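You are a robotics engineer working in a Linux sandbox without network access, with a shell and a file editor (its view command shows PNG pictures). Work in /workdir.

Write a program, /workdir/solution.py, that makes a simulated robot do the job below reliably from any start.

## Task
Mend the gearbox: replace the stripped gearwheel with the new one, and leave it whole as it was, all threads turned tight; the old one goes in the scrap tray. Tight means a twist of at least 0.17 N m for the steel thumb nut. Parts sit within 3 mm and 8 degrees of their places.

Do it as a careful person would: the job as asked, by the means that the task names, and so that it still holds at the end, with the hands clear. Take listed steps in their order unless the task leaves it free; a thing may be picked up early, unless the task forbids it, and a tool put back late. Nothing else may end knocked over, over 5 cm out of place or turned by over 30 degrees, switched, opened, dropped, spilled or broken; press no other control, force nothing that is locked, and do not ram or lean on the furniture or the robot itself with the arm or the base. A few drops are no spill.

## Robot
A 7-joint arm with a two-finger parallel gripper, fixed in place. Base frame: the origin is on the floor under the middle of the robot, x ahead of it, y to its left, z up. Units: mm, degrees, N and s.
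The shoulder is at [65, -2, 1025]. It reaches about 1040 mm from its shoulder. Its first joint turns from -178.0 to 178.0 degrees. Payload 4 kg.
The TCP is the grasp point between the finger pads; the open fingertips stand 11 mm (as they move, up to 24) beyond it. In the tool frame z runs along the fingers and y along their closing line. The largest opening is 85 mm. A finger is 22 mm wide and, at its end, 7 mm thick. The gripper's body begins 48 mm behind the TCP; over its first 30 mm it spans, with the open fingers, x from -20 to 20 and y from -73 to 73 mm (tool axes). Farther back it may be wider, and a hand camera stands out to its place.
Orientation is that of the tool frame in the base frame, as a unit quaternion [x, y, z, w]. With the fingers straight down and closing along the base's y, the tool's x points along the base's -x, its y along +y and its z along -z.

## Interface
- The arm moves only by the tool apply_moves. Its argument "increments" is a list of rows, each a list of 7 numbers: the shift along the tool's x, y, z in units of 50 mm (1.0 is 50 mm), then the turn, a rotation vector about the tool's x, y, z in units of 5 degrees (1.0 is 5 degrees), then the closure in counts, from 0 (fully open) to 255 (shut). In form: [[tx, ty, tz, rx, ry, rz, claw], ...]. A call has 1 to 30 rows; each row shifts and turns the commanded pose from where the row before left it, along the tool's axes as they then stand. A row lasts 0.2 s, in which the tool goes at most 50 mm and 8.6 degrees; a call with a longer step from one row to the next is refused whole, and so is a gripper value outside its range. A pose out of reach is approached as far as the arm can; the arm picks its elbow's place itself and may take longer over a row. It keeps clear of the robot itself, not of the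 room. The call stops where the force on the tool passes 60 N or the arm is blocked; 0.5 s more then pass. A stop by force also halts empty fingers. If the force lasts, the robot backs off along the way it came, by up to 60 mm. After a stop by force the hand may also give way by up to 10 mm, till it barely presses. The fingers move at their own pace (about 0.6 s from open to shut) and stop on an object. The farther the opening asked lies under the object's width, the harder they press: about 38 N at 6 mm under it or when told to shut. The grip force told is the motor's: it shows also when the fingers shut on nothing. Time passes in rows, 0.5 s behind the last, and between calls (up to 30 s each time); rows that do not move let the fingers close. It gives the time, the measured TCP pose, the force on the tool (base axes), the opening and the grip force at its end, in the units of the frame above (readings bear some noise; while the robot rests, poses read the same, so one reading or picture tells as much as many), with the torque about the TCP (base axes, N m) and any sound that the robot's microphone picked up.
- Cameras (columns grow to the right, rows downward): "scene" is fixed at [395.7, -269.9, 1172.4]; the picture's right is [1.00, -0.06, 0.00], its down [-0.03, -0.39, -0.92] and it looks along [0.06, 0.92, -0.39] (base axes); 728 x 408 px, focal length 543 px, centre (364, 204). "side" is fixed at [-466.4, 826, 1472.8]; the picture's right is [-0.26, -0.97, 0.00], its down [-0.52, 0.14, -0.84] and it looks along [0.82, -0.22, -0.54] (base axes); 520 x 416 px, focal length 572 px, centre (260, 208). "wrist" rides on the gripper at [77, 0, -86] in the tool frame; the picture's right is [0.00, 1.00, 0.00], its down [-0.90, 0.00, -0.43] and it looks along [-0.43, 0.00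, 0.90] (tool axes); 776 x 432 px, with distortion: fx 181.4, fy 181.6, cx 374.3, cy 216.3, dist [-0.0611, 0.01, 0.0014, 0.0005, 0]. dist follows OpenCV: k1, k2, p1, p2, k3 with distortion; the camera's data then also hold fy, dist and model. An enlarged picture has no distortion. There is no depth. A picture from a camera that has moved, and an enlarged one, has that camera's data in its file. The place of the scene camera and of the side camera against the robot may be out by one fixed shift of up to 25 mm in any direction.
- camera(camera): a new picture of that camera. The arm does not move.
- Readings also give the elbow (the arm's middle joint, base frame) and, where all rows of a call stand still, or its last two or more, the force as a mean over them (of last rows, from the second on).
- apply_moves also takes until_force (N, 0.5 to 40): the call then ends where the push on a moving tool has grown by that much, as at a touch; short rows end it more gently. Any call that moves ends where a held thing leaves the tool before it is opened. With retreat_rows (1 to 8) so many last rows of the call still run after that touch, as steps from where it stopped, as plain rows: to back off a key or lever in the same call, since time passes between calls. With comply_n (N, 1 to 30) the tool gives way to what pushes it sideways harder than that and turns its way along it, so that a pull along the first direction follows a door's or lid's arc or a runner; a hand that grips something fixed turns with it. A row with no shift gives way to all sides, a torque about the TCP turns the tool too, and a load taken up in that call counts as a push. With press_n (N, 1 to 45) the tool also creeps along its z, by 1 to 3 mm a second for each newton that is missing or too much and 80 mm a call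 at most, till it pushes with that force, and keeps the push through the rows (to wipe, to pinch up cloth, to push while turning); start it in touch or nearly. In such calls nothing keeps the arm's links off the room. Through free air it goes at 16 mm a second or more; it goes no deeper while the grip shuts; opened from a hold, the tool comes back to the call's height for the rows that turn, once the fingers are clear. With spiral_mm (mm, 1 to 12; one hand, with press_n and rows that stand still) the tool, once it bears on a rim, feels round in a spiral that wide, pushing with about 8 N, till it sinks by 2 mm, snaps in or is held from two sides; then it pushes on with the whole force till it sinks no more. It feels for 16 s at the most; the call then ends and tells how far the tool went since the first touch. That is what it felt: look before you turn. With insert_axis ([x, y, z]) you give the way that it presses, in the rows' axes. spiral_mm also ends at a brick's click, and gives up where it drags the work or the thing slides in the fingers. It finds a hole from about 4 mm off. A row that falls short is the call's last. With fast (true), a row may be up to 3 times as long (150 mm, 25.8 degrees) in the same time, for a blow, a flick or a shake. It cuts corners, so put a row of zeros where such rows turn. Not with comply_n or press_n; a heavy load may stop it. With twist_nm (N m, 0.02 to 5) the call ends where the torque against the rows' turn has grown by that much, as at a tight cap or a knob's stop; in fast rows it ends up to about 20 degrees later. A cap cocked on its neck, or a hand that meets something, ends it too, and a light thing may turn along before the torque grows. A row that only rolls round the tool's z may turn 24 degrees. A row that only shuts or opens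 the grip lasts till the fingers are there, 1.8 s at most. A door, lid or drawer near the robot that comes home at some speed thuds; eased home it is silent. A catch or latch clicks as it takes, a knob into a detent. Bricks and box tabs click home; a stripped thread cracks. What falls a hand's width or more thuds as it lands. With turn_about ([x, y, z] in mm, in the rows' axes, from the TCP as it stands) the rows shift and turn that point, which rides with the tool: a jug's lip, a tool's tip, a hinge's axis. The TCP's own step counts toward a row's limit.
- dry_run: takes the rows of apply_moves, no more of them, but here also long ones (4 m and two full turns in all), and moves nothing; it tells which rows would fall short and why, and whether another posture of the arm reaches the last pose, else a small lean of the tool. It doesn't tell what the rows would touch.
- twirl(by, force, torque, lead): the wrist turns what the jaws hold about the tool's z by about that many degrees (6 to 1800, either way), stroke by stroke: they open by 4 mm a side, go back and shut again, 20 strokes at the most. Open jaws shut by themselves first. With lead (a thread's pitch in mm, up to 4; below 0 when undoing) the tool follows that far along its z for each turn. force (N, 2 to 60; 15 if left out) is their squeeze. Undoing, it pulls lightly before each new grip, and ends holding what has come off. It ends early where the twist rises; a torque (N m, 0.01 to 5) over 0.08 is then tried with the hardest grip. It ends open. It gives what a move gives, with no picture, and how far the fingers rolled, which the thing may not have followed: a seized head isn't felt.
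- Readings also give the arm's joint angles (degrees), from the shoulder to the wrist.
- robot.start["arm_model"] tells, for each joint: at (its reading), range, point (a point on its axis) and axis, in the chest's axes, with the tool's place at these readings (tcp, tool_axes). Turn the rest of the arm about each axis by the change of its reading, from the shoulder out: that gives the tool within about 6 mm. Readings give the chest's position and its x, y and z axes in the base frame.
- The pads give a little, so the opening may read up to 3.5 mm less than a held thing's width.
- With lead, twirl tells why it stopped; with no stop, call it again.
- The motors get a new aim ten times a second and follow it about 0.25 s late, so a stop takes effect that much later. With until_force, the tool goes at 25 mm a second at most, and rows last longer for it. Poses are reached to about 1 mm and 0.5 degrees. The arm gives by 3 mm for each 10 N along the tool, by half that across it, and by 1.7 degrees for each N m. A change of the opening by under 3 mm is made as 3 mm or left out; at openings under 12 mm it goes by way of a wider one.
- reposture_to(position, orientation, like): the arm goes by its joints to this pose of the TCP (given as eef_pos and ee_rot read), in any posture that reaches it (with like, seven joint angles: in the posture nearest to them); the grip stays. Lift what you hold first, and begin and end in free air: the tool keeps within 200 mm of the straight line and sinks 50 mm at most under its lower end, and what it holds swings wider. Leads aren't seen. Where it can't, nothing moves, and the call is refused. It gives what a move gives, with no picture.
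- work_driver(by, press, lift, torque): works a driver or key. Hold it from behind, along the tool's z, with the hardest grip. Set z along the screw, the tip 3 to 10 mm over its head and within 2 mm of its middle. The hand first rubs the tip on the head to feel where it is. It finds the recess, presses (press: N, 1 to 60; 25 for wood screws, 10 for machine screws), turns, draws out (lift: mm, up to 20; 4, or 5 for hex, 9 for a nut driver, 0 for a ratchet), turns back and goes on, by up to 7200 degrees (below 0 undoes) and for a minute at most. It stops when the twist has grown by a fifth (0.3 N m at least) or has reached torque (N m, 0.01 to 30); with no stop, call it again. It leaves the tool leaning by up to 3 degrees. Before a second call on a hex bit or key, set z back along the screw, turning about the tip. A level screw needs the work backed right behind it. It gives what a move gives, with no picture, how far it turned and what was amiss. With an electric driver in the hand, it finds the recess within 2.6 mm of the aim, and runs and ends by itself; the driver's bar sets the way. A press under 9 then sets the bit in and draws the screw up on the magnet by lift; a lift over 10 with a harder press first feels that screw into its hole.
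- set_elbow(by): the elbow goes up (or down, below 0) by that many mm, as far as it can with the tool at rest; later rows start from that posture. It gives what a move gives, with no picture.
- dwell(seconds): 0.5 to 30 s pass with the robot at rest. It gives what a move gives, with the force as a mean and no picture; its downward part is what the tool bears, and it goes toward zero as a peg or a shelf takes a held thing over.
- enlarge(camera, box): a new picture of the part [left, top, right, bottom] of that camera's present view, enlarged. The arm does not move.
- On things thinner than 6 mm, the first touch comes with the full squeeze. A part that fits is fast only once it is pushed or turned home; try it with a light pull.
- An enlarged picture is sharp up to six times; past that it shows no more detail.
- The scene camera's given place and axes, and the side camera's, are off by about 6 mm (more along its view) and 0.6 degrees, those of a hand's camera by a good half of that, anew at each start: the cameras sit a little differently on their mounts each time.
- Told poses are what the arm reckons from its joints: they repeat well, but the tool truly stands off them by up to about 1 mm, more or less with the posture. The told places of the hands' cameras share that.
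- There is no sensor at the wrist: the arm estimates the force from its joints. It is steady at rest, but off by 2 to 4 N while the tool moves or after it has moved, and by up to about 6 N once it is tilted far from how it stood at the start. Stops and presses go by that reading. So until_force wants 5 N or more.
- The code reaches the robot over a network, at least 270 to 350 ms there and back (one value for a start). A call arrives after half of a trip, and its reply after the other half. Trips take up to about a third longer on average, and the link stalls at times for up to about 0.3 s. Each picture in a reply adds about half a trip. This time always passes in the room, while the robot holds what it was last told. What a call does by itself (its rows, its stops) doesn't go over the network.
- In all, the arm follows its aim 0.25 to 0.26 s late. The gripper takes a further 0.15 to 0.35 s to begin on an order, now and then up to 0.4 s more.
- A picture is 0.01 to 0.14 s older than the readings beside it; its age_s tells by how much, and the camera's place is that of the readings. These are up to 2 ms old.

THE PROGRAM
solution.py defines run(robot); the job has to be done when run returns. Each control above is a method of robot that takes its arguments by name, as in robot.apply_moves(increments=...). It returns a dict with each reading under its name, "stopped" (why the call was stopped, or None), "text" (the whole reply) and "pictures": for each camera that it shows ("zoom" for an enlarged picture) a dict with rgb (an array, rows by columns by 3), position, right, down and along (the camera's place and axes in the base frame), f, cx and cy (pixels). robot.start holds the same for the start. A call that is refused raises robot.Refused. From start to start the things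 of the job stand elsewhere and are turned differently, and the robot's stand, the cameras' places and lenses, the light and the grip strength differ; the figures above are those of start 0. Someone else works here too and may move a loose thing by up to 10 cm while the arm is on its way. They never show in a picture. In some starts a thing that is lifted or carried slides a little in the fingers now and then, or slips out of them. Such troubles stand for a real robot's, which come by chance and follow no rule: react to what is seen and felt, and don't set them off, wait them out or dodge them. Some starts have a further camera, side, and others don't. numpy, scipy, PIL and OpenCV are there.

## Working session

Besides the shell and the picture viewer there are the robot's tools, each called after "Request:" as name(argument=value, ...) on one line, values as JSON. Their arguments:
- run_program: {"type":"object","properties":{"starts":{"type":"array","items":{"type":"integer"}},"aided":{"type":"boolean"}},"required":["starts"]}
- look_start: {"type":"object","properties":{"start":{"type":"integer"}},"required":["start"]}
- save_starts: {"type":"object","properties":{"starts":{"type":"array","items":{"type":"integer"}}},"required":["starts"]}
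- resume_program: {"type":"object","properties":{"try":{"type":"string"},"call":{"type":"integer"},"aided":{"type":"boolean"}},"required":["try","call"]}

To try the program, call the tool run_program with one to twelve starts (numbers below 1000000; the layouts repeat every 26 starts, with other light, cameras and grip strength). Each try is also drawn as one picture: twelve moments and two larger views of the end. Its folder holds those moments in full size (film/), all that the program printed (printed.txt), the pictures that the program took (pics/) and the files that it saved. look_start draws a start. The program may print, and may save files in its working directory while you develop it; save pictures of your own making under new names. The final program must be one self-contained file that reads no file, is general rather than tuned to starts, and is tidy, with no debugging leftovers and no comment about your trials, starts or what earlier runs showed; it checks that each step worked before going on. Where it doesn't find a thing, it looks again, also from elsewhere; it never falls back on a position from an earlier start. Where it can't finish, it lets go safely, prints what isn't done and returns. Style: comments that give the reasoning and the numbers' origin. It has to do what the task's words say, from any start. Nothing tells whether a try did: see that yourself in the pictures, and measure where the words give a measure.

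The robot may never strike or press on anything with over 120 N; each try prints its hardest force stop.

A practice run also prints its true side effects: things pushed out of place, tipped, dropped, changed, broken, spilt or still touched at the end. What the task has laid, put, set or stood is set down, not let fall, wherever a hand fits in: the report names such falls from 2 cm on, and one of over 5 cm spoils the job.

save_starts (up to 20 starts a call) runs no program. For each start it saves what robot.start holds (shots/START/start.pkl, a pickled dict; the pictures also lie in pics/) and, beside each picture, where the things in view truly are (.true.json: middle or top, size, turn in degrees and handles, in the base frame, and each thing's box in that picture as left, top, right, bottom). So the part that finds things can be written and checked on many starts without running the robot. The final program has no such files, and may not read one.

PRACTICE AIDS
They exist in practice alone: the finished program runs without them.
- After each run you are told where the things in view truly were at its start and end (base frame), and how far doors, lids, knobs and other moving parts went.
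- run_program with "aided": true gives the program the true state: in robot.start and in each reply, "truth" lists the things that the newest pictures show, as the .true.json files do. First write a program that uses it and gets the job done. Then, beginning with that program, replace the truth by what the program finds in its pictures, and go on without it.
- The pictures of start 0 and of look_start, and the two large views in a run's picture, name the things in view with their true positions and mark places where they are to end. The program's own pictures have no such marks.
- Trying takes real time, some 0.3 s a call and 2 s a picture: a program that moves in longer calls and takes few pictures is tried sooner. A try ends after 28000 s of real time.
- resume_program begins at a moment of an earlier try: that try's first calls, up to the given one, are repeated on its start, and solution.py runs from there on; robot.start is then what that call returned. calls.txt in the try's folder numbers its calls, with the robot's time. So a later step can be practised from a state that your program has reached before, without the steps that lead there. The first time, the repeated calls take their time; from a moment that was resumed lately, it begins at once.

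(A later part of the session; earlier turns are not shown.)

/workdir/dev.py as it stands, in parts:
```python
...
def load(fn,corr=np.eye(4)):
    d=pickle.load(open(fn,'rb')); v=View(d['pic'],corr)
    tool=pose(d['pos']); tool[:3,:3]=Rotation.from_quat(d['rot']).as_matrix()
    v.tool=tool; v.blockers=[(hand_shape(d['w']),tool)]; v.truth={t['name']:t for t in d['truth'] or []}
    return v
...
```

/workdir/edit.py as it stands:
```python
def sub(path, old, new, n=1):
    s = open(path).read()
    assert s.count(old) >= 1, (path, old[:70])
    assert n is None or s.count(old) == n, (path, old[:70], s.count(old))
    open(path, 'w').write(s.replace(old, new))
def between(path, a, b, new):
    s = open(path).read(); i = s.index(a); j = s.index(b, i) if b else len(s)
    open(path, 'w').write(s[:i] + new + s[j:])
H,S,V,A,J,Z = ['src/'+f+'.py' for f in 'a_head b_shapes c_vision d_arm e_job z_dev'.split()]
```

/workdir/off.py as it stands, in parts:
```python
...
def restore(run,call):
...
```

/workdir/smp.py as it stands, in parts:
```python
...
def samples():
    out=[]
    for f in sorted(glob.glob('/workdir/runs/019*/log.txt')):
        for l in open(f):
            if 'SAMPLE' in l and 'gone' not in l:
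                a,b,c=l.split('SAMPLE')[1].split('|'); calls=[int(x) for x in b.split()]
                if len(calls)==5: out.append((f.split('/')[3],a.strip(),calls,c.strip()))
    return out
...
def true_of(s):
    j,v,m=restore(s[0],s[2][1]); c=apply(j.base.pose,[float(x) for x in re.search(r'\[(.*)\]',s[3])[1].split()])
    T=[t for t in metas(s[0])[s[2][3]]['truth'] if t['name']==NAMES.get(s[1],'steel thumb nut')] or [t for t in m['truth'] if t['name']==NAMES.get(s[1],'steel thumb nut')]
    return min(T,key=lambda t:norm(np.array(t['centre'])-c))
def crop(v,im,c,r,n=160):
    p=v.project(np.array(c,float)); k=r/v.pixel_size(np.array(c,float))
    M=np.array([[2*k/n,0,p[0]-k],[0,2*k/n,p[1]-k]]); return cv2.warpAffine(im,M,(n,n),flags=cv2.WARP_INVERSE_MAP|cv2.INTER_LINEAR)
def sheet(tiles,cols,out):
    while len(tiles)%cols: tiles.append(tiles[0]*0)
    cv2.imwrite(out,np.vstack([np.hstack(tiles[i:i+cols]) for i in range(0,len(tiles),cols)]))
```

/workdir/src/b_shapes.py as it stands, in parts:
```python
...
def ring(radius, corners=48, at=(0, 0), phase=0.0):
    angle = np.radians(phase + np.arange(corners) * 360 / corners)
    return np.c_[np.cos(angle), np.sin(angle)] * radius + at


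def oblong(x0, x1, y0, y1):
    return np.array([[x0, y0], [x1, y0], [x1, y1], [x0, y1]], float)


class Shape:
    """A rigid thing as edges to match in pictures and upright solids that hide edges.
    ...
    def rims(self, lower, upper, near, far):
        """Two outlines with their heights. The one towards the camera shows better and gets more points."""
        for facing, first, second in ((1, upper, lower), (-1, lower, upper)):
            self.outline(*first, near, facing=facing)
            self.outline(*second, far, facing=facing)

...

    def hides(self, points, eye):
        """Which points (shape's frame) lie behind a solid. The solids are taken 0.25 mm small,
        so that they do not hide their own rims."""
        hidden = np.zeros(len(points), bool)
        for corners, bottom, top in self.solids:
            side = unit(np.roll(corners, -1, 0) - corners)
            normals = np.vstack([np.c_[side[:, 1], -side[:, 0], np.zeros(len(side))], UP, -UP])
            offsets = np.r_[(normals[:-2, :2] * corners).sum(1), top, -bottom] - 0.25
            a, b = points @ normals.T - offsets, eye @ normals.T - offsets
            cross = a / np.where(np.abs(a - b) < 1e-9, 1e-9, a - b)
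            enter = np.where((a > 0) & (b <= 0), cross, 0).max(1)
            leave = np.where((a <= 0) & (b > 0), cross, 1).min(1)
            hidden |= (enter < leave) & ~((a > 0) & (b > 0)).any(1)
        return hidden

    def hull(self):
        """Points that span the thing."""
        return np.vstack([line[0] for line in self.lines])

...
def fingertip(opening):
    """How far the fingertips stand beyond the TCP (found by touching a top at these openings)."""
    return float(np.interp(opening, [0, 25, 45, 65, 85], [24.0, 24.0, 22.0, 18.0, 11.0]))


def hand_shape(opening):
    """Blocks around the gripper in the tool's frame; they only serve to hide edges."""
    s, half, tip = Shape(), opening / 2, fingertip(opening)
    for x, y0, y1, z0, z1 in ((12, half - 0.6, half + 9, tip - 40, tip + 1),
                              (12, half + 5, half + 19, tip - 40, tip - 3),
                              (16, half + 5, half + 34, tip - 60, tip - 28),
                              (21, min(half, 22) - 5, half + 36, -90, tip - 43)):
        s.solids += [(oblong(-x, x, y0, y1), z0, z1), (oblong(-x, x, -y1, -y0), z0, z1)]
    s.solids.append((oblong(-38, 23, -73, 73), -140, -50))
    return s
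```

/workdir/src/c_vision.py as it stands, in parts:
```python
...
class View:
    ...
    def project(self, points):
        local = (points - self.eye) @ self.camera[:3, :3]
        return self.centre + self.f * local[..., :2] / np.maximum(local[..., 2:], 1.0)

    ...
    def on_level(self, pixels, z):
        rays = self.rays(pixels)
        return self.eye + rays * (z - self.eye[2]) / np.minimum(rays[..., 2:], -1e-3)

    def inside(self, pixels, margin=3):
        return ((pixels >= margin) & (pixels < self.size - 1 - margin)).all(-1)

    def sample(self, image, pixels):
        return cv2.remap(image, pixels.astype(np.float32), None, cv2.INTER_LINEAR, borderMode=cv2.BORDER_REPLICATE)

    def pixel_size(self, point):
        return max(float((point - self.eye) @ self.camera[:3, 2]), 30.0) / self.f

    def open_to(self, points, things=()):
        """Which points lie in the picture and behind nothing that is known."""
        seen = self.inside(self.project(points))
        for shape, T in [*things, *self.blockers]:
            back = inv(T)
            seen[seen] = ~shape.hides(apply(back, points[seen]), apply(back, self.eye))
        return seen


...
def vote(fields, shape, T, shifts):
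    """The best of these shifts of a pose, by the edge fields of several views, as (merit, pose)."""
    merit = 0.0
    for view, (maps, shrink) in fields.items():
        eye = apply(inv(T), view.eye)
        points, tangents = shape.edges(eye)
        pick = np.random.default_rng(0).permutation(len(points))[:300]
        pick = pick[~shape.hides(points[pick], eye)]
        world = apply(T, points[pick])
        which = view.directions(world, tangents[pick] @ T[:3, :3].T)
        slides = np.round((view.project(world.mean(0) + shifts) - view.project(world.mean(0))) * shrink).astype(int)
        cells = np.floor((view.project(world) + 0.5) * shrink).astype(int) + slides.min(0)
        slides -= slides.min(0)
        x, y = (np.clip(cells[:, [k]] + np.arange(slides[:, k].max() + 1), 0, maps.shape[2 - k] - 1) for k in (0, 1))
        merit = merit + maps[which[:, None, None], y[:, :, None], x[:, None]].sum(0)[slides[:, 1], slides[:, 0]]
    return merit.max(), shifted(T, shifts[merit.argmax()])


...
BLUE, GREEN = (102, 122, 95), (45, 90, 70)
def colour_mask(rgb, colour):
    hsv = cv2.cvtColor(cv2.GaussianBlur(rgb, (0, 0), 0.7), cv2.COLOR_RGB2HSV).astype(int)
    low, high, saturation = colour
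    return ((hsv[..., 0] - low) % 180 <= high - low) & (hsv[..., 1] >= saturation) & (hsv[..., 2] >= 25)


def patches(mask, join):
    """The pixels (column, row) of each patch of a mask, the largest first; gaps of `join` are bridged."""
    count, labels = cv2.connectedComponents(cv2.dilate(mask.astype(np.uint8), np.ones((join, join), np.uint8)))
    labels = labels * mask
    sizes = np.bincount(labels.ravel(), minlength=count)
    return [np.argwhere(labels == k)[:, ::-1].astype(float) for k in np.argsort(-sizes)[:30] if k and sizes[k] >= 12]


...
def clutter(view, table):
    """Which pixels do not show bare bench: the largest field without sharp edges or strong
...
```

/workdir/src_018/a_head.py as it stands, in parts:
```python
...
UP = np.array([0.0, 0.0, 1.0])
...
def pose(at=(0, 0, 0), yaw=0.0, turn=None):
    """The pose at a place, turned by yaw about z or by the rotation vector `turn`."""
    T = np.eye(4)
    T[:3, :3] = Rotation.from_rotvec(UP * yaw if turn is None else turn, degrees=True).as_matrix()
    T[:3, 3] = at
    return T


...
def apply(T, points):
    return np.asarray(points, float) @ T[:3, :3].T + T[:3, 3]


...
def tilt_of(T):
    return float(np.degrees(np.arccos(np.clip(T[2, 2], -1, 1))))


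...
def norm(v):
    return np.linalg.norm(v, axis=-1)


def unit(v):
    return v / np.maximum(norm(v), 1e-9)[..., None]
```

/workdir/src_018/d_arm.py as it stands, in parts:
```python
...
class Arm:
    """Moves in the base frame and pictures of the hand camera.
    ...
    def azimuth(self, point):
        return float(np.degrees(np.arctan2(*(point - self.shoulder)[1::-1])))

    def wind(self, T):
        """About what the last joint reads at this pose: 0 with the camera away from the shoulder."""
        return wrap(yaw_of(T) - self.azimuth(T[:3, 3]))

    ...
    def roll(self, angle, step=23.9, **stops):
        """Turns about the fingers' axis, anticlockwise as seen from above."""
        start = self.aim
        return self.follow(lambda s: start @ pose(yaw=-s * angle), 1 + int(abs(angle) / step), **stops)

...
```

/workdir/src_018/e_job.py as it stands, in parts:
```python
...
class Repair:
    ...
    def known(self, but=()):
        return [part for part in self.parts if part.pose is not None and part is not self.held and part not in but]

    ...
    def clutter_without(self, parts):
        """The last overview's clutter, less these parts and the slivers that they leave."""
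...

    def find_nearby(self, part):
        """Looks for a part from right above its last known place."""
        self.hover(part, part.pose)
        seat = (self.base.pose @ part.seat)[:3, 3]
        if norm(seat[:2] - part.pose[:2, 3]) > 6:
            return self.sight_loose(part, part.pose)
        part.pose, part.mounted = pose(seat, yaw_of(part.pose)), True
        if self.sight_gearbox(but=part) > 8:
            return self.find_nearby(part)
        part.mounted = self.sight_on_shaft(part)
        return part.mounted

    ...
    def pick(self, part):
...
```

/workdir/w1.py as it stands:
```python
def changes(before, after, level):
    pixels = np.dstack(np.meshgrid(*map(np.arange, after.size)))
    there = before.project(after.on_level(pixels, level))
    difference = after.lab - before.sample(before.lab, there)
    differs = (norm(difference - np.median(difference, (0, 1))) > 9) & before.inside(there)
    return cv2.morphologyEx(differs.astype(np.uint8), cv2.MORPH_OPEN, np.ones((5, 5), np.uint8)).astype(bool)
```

```bash
cd /workdir && head -12 runs/019_start31/log.txt | cut -c1-420; python3 - <<'E'
exec(open('off.py').read())
for k in range(40):
    s=pickle.load(open(f'shots/{k}/start.pkl','rb'))
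    class Q: start=s
    a=Arm(Q); print(k, np.round(s['joint angles']).astype(int), round(a.wind(a.tool)), round(a.azimuth(a.tool[:3,3])), np.round(a.tool[:3,3]), round(tilt_of(a.tool)))
E
```

```text
> find_gearbox [rt 0]
  #1 t2.9 n27 d[-159.92  -46.9    40.09] r-220.2  pos [460.1, 113.7, 1042.0] F [-1.1, 0.7, 1.4] Tz -0.04 w 85.1 0.0 j7 175.6 
  !! Mishap the arm did not get there (out of reach)
> stand_clear [rt 2]
  > recover [rt 2]
    #2 t4.0 n1 d[0. 0. 0.] r-0.0  pos [460.0, 113.6, 1042.2] F [-1.1, 0.7, 1.4] Tz -0.04 w 85.1 0.2 j7 175.5 
0 [ 73  19  -2  86   1  75 105] 106 74 [ 178.  424. 1030.] 180
1 [  2  25 -36  90  15  70 139] 153 27 [454. 197. 992.] 180
2 [89 22 -2 85  1 73 89] 90 90 [  58.  456. 1015.] 180
3 [ 80  21   1  90   0  69 101] 100 80 [138. 439. 997.] 180
4 [-33  26 -70  83  24  88 144] 168 12 [ 451.   85. 1089.] 180
5 [  4  16 -33  84   8  83 143] 152 28 [ 417.  191. 1082.] 180
6 [ 18  19 -20  76   7  86 142] 148 32 [ 434.  233. 1089.] 180
7 [-38  25 -64  91  22  79 151] 174 6 [ 457.   42. 1041.] 180
8 [  35   44   85   84  -44   91 -133] -172 -8 [ 529.  -68. 1013.] 180
9 [-33  26 -71  83  24  88 143] 167 13 [ 450.   89. 1089.] 180
10 [-37  42 -70  84  39  81 146] 179 1 [531.   7. 989.] 180
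11 [ 55  16  -1  86   0  78 123] 123 57 [ 293.  355. 1053.] 180
12 [-42  39 -92  85  39  95 134] 174 6 [ 457.   43. 1080.] 180
13 [ 61  16   0  95   0  69 119] 119 61 [ 256.  359. 1007.] 180
14 [ 62  17  -4  81   1  82 114] 115 65 [ 243.  391. 1077.] 180
15 [89  8  0 91  0 80 91] 91 89 [  64.  371. 1080.] 180
16 [ 58  16  -1  82   0  82 121] 121 59 [ 278.  366. 1074.] 180
17 [ 93  10 -10  88   2  82  77] 78 101 [ -16.  376. 1088.] 180
18 [94 20 -1 82  0 78 85] 85 95 [  20.  445. 1047.] 180
19 [-32  26 -71  83  24  88 142] 166 14 [ 451.   96. 1089.] 180
20 [80 22 -4 89  2 70 95] 97 83 [112. 447. 997.] 180
21 [ 71  18   0  80   0  82 109] 109 71 [ 203.  419. 1071.] 180
22 [ 74  20   0  80   0  80 106] 106 74 [ 183.  435. 1055.] 180
23 [ 60  16  -3  80   1  84 116] 117 63 [ 255.  381. 1085.] 180
24 [ 66  25   0  82   0  73 114] 114 66 [ 252.  441. 1002.] 180
25 [ 75  19  -5  82   2  79 100] 101 79 [ 147.  435. 1053.] 180
26 [85 21 -3 85  1 73 92] 92 88 [  79.  452. 1017.] 180
27 [82 21 -4 85  1 74 94] 95 85 [  99.  450. 1022.] 180
28 [-17  18 -45  82  13  85 152] 165 15 [ 455.  106. 1089.] 180
29 [ 64  22   0  90   0  68 116] 116 64 [258. 407. 984.] 180
30 [ 51  15  -2  83   0  82 127] 127 53 [ 315.  335. 1078.] 180
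31 [128 -47  77  92  47  99 132] -180 0 [ 461.   -1. 1057.] 180
32 [ 78  19   0  93   0  68 101] 101 79 [145. 421. 996.] 180
33 [ 42  22  -5  91   2  67 132] 134 46 [367. 318. 984.] 180
34 [ 23  19 -19  90   7  72 136] 143 37 [ 401.  260. 1017.] 180
35 [88 20 -1 78  1 82 91] 91 89 [  66.  454. 1067.] 180
36 [90 21 -2 82  1 77 88] 88 91 [  48.  458. 1039.] 180
37 [-40  27 -79  87  26  88 141] 168 11 [ 436.   76. 1085.] 180
38 [-27  24 -65  88  22  82 141] 163 17 [ 445.  114. 1060.] 180
39 [ 72  18   0  80   0  82 108] 107 73 [ 192.  419. 1074.] 180
```

```bash
cd /workdir && python3 - <<'E'
exec(open('smp.py').read())
S=samples(); T=[]
for i in (0,12,25,40):
    j,v,m=restore(S[i][0],S[i][2][1]); T.append(cv2.resize(v.rgb[:,:,::-1],(640,400))); print(v.size,[t['name'] for t in m['truth']])
sheet(T,2,'/tmp/m.png')
E
```

```text
[776 436] ['drive pinion', 'gearwheel', 'output gear', 'gear bridge', 'crank wheel', 'steel thumb nut', 'steel thumb nut', 'stripped gearwheel', 'scrap', 'gearbox base', 'scrap tray']
[776 436] ['drive pinion', 'gearwheel', 'shaft spacer', 'shaft spacer', 'output gear', 'gear bridge', 'crank wheel', 'steel thumb nut', 'steel thumb nut', 'stripped gearwheel', 'scrap', 'gearbox base', 'scrap tray', 'gearbox leaflet']
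[776 436] ['drive pinion', 'gearwheel', 'shaft spacer', 'output gear', 'gear bridge', 'crank wheel', 'steel thumb nut', 'steel thumb nut', 'stripped gearwheel', 'scrap', 'gearbox base', 'scrap tray']
[776 436] ['drive pinion', 'gearwheel', 'shaft spacer', 'shaft spacer', 'output gear', 'gear bridge', 'crank wheel', 'steel thumb nut', 'steel thumb nut', 'stripped gearwheel', 'scrap', 'gearbox base', 'scrap tray', 'gearbox leaflet']
```

View /tmp/m.png

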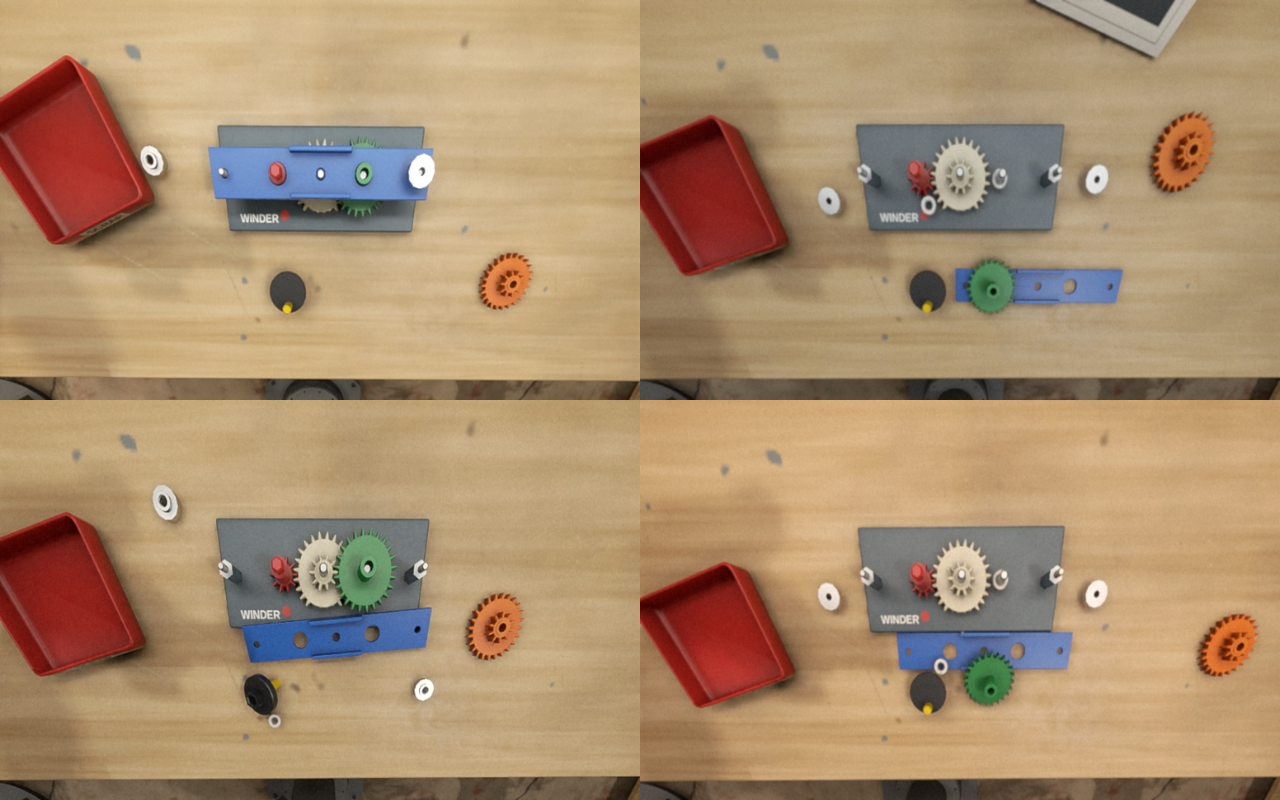

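```bash
cd /workdir && cp -r src src_019 && python3 - <<'E'
exec(open('edit.py').read())
between(S,'    def hides(self, points, eye):','    def hull(self):','''    def cover(self, points, eye):
        """How far along its way to the eye each point (shape's frame) comes out of the last solid;
        0 if it is not hidden. The solids are taken 0.25 mm small, so that they do not hide their own rims."""
        share = np.zeros(len(points))
        for corners, bottom, top in self.solids:
            side = unit(np.roll(corners, -1, 0) - corners)
            normals = np.vstack([np.c_[side[:, 1], -side[:, 0], np.zeros(len(side))], UP, -UP])
            offsets = np.r_[(normals[:-2, :2] * corners).sum(1), top, -bottom] - 0.25
            a, b = points @ normals.T - offsets, eye @ normals.T - offsets
            cross = a / np.where(np.abs(a - b) < 1e-9, 1e-9, a - b)
            enter = np.where((a > 0) & (b <= 0), cross, 0).max(1)
            leave = np.where((a <= 0) & (b > 0), cross, 1).min(1)
            share = np.maximum(share, leave * ((enter < leave) & ~((a > 0) & (b > 0)).any(1)))
        return share * norm(eye - points)

    def corners(self):
        return np.vstack([np.c_[outline, np.full(len(outline), z)] for outline, *ends in self.solids for z in ends])

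''')
between(S,'def hand_shape(opening):',None,'''def hand_shape(opening, whole=False):
    """Blocks around the gripper in the tool's frame; if whole, also around its camera and the wrist."""
    s, half, tip = Shape(), opening / 2, fingertip(opening)
    for x, y0, y1, z0, z1 in ((12, half - 0.6, half + 9, tip - 40, tip + 1),
                              (12, half + 5, half + 19, tip - 40, tip - 3),
                              (16, half + 5, half + 34, tip - 60, tip - 28),
                              (21, min(half, 22) - 5, half + 36, -90, tip - 43)):
        s.solids += [(oblong(-x, x, y0, y1), z0, z1), (oblong(-x, x, -y1, -y0), z0, z1)]
    s.solids.append((oblong(-38, 23, -73, 73), -140, -50))
    if whole:
        s.solids += [(oblong(23, 95, -65, 65), -125, -75), (ring(50, 8), -360, -140)]
    return s


''')
sub(V,'seen[seen] = ~shape.hides(apply(back, points[seen]), apply(back, self.eye))','seen[seen] = shape.cover(apply(back, points[seen]), apply(back, self.eye)) == 0')
sub(V,'pick = pick[~shape.hides(points[pick], eye)]','pick = pick[shape.cover(points[pick], eye) == 0]')
s=open(V).read().rstrip('\n')+'''


def changes(before, after, level):
    """Which pixels of a picture differ from what an earlier one shows at the same place of a level."""
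    pixels = np.dstack(np.meshgrid(*map(np.arange, after.size)))
    there = before.project(after.on_level(pixels, level))
    difference = after.lab - before.sample(before.lab, there)
    differs = (norm(difference - np.median(difference, (0, 1))) > 9) & before.inside(there)
    return cv2.morphologyEx(differs.astype(np.uint8), cv2.MORPH_OPEN, np.ones((5, 5), np.uint8)).astype(bool)


'''
open(V,'w').write(s)
E
grep -n "hides" src/*.py; grep -rn "dry_run" --include=*.py --include=*.txt . | head -5
```

```text
src/e_job.py:343:        return hand_shape(part.width + 12).hides(around, apply(inv(T), T[:3, 3] - 1e5 * UP)).sum()
```

```bash
cd /workdir && python3 - <<'E'
exec(open('edit.py').read())
sub(J,'    def find_nearby(self, part):','''    def leads(self, part, before):
        """Points of the bench where a fallen part may lie, the likeliest first: patches of its size
        that are new since the overview `before` or that nothing known explains, near its last place."""
        view, level = self.bench[0], self.table + 20
        if part is self.bridge:                   # too long for that, but the only blue part
            spots = [cv2.minAreaRect(view.on_level(pixels, level)[:, :2].astype(np.float32))[0]
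                     for pixels in patches(colour_mask(view.rgb, BLUE), 61)[:1]]
        else:
            signs = 0.6 * changes(before, view, self.table) + 0.4 * self.clutter_without(self.known(but=[part]))
            flat = view.on_level(np.dstack(np.meshgrid(*map(np.arange, view.size))), level)[..., :2]
            radius = part.hull[:, 0].max()
            blur = 0.6 * radius / view.pixel_size(view.on_level(view.size / 2, level))
            merit = cv2.GaussianBlur(signs, (0, 0), blur) - cv2.GaussianBlur(signs, (0, 0), 2.5 * blur)
            merit /= 1 + (norm(flat - part.pose[:2, 3]) / 250) ** 2
            spots = []
            while len(spots) < 4 and merit.max() > 0.07:
                spots.append(flat.reshape(-1, 2)[merit.argmax()])
                merit[norm(flat - spots[-1]) < 22] = 0
        return [np.r_[spot, self.table] for spot in spots]

    def find_nearby(self, part):''')
E
cat > t10.py <<'E'
exec(open('/workdir/smp.py').read())
S=samples(); out=[]
for i,s in enumerate(S):
    t=true_of(s); c=np.array(t['centre']); before=restore(s[0],s[2][0])[1]; j,v,m=restore(s[0],s[2][1]); j.bench=v,clutter(v,j.table)
    p=[p for p in j.parts if p.name==s[1]][0]
    L=j.leads(p,before); d=[np.abs(l[:2]-c[:2]).max() for l in L]
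    out.append(f"{i}{'' if d and min(d)<20 else '!!'} {s[1][:3]} {[round(x) for x in d]}")
print(' | '.join(out))
E
python3 t10.py
```

```text
0 thu [8, 56, 58, 121] | 1 thu [4, 34, 31] | 2 spa [3, 77, 102, 59] | 3 out [5, 16, 23, 17] | 4 str [6, 18, 17, 15] | 5 new [5, 21, 14, 15] | 6 thu [1, 34, 16, 274] | 7 thu [5, 37, 60, 281] | 8 bri [2] | 9 spa [0, 182, 212, 178] | 10 out [3, 16, 46, 21] | 11 spa [1, 179, 173, 166] | 12 out [3, 75, 15, 24] | 13 str [6, 25, 17, 27] | 14 new [8, 30, 19, 23] | 15 cra [5, 124, 139, 120] | 16 cra [3, 92, 19, 16] | 17 bri [2] | 18 out [5, 17, 26, 13] | 19 str [2, 64, 16, 22] | 20 new [5, 15, 22, 17] | 21 cra [4, 80, 18, 21] | 22 thu [10, 81, 59, 212] | 23 thu [7, 98, 95, 356] | 24 bri [1] | 25 spa [5, 50, 243, 28] | 26 spa [46, 1, 21, 41] | 27 out [14, 8, 35, 21] | 28 str [6, 13, 28, 17] | 29 new [1, 95, 20, 22] | 30 spa [2, 195, 123, 156] | 31 out [34, 19, 48, 12] | 32 str [3, 19, 19, 21] | 33 new [4, 14, 17, 19] | 34 spa [1, 244, 274] | 35 out [3, 17, 22, 21] | 36 str [6, 26, 14, 23] | 37 new [5, 18, 21, 13] | 38 bri [3] | 39 spa [4, 153, 229] | 40!! out [54, 52, 72, 35] | 41 str [5, 79, 13, 16] | 42 new [5, 17, 23, 17] | 43 bri [3] | 44 spa [1, 222, 150, 180] | 45 out [3, 23, 14, 21] | 46 str [11, 21, 23, 27] | 47 new [5, 19, 25, 139]
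```

```bash
cd /workdir && sed -i 's/merit\[norm(flat - spots\[-1\]) < 22\] = 0/merit[norm(flat - spots[-1]) < radius + 12] = 0/' src/e_job.py && python3 t10.py
```

```text
0 thu [8, 56, 58, 121] | 1 thu [4, 34] | 2 spa [3, 77, 102, 60] | 3 out [5, 100, 31, 157] | 4 str [6, 121, 39, 33] | 5 new [5, 91, 32, 32] | 6 thu [1, 34, 274, 83] | 7 thu [5, 37, 62, 281] | 8 bri [2] | 9 spa [0, 182, 212, 178] | 10 out [3, 46, 189, 158] | 11 spa [1, 179, 173, 166] | 12 out [3, 75, 129, 104] | 13 str [6, 207, 304, 45] | 14 new [8, 76, 79, 77] | 15 cra [5, 124, 125, 150] | 16 cra [3, 92, 177, 110] | 17 bri [2] | 18 out [5, 74, 34, 145] | 19 str [2, 64, 197, 206] | 20 new [5, 175, 79, 211] | 21 cra [4, 80, 81, 133] | 22 thu [10, 81, 57, 212] | 23 thu [7, 98, 95, 356] | 24 bri [1] | 25 spa [5, 50, 243, 30] | 26 spa [46, 1, 21, 43] | 27 out [14, 52, 29, 39] | 28 str [6, 135, 34, 131] | 29 new [1, 95, 156, 188] | 30 spa [2, 195, 123, 156] | 31!! out [34, 127, 303, 20] | 32 str [3, 124, 120, 210] | 33 new [4, 65, 128, 188] | 34 spa [1, 244, 274] | 35 out [3, 66, 42, 127] | 36 str [6, 215, 170, 139] | 37 new [5, 167, 171, 202] | 38 bri [3] | 39 spa [4, 153, 229] | 40!! out [54, 118, 73, 109] | 41 str [5, 79, 166, 169] | 42 new [5, 152, 207, 194] | 43 bri [3] | 44 spa [1, 222, 150, 180] | 45 out [3, 60, 46, 138] | 46 str [11, 150, 289] | 47 new [5, 139, 230, 40]
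```

```bash
cd /workdir && python3 - <<'E'
exec(open('/workdir/smp.py').read())
S=samples(); T=[]
for i in (31,40,27):
    s=S[i]; t=true_of(s); c=np.array(t['centre']); before=restore(s[0],s[2][0])[1]; j,v,m=restore(s[0],s[2][1]); j.bench=v,clutter(v,j.table)
    p=[p for p in j.parts if p.name==s[1]][0]
    im=np.dstack([changes(before,v,j.table),j.clutter_without(j.known(but=[p])),j.bench[1]]).astype(np.uint8)*255
    T+=[crop(v,x,c,110,260) for x in (before.rgb[:,:,::-1],v.rgb[:,:,::-1],im)]
sheet(T,3,'/tmp/m.png')
E
```

```text
(no output)
```

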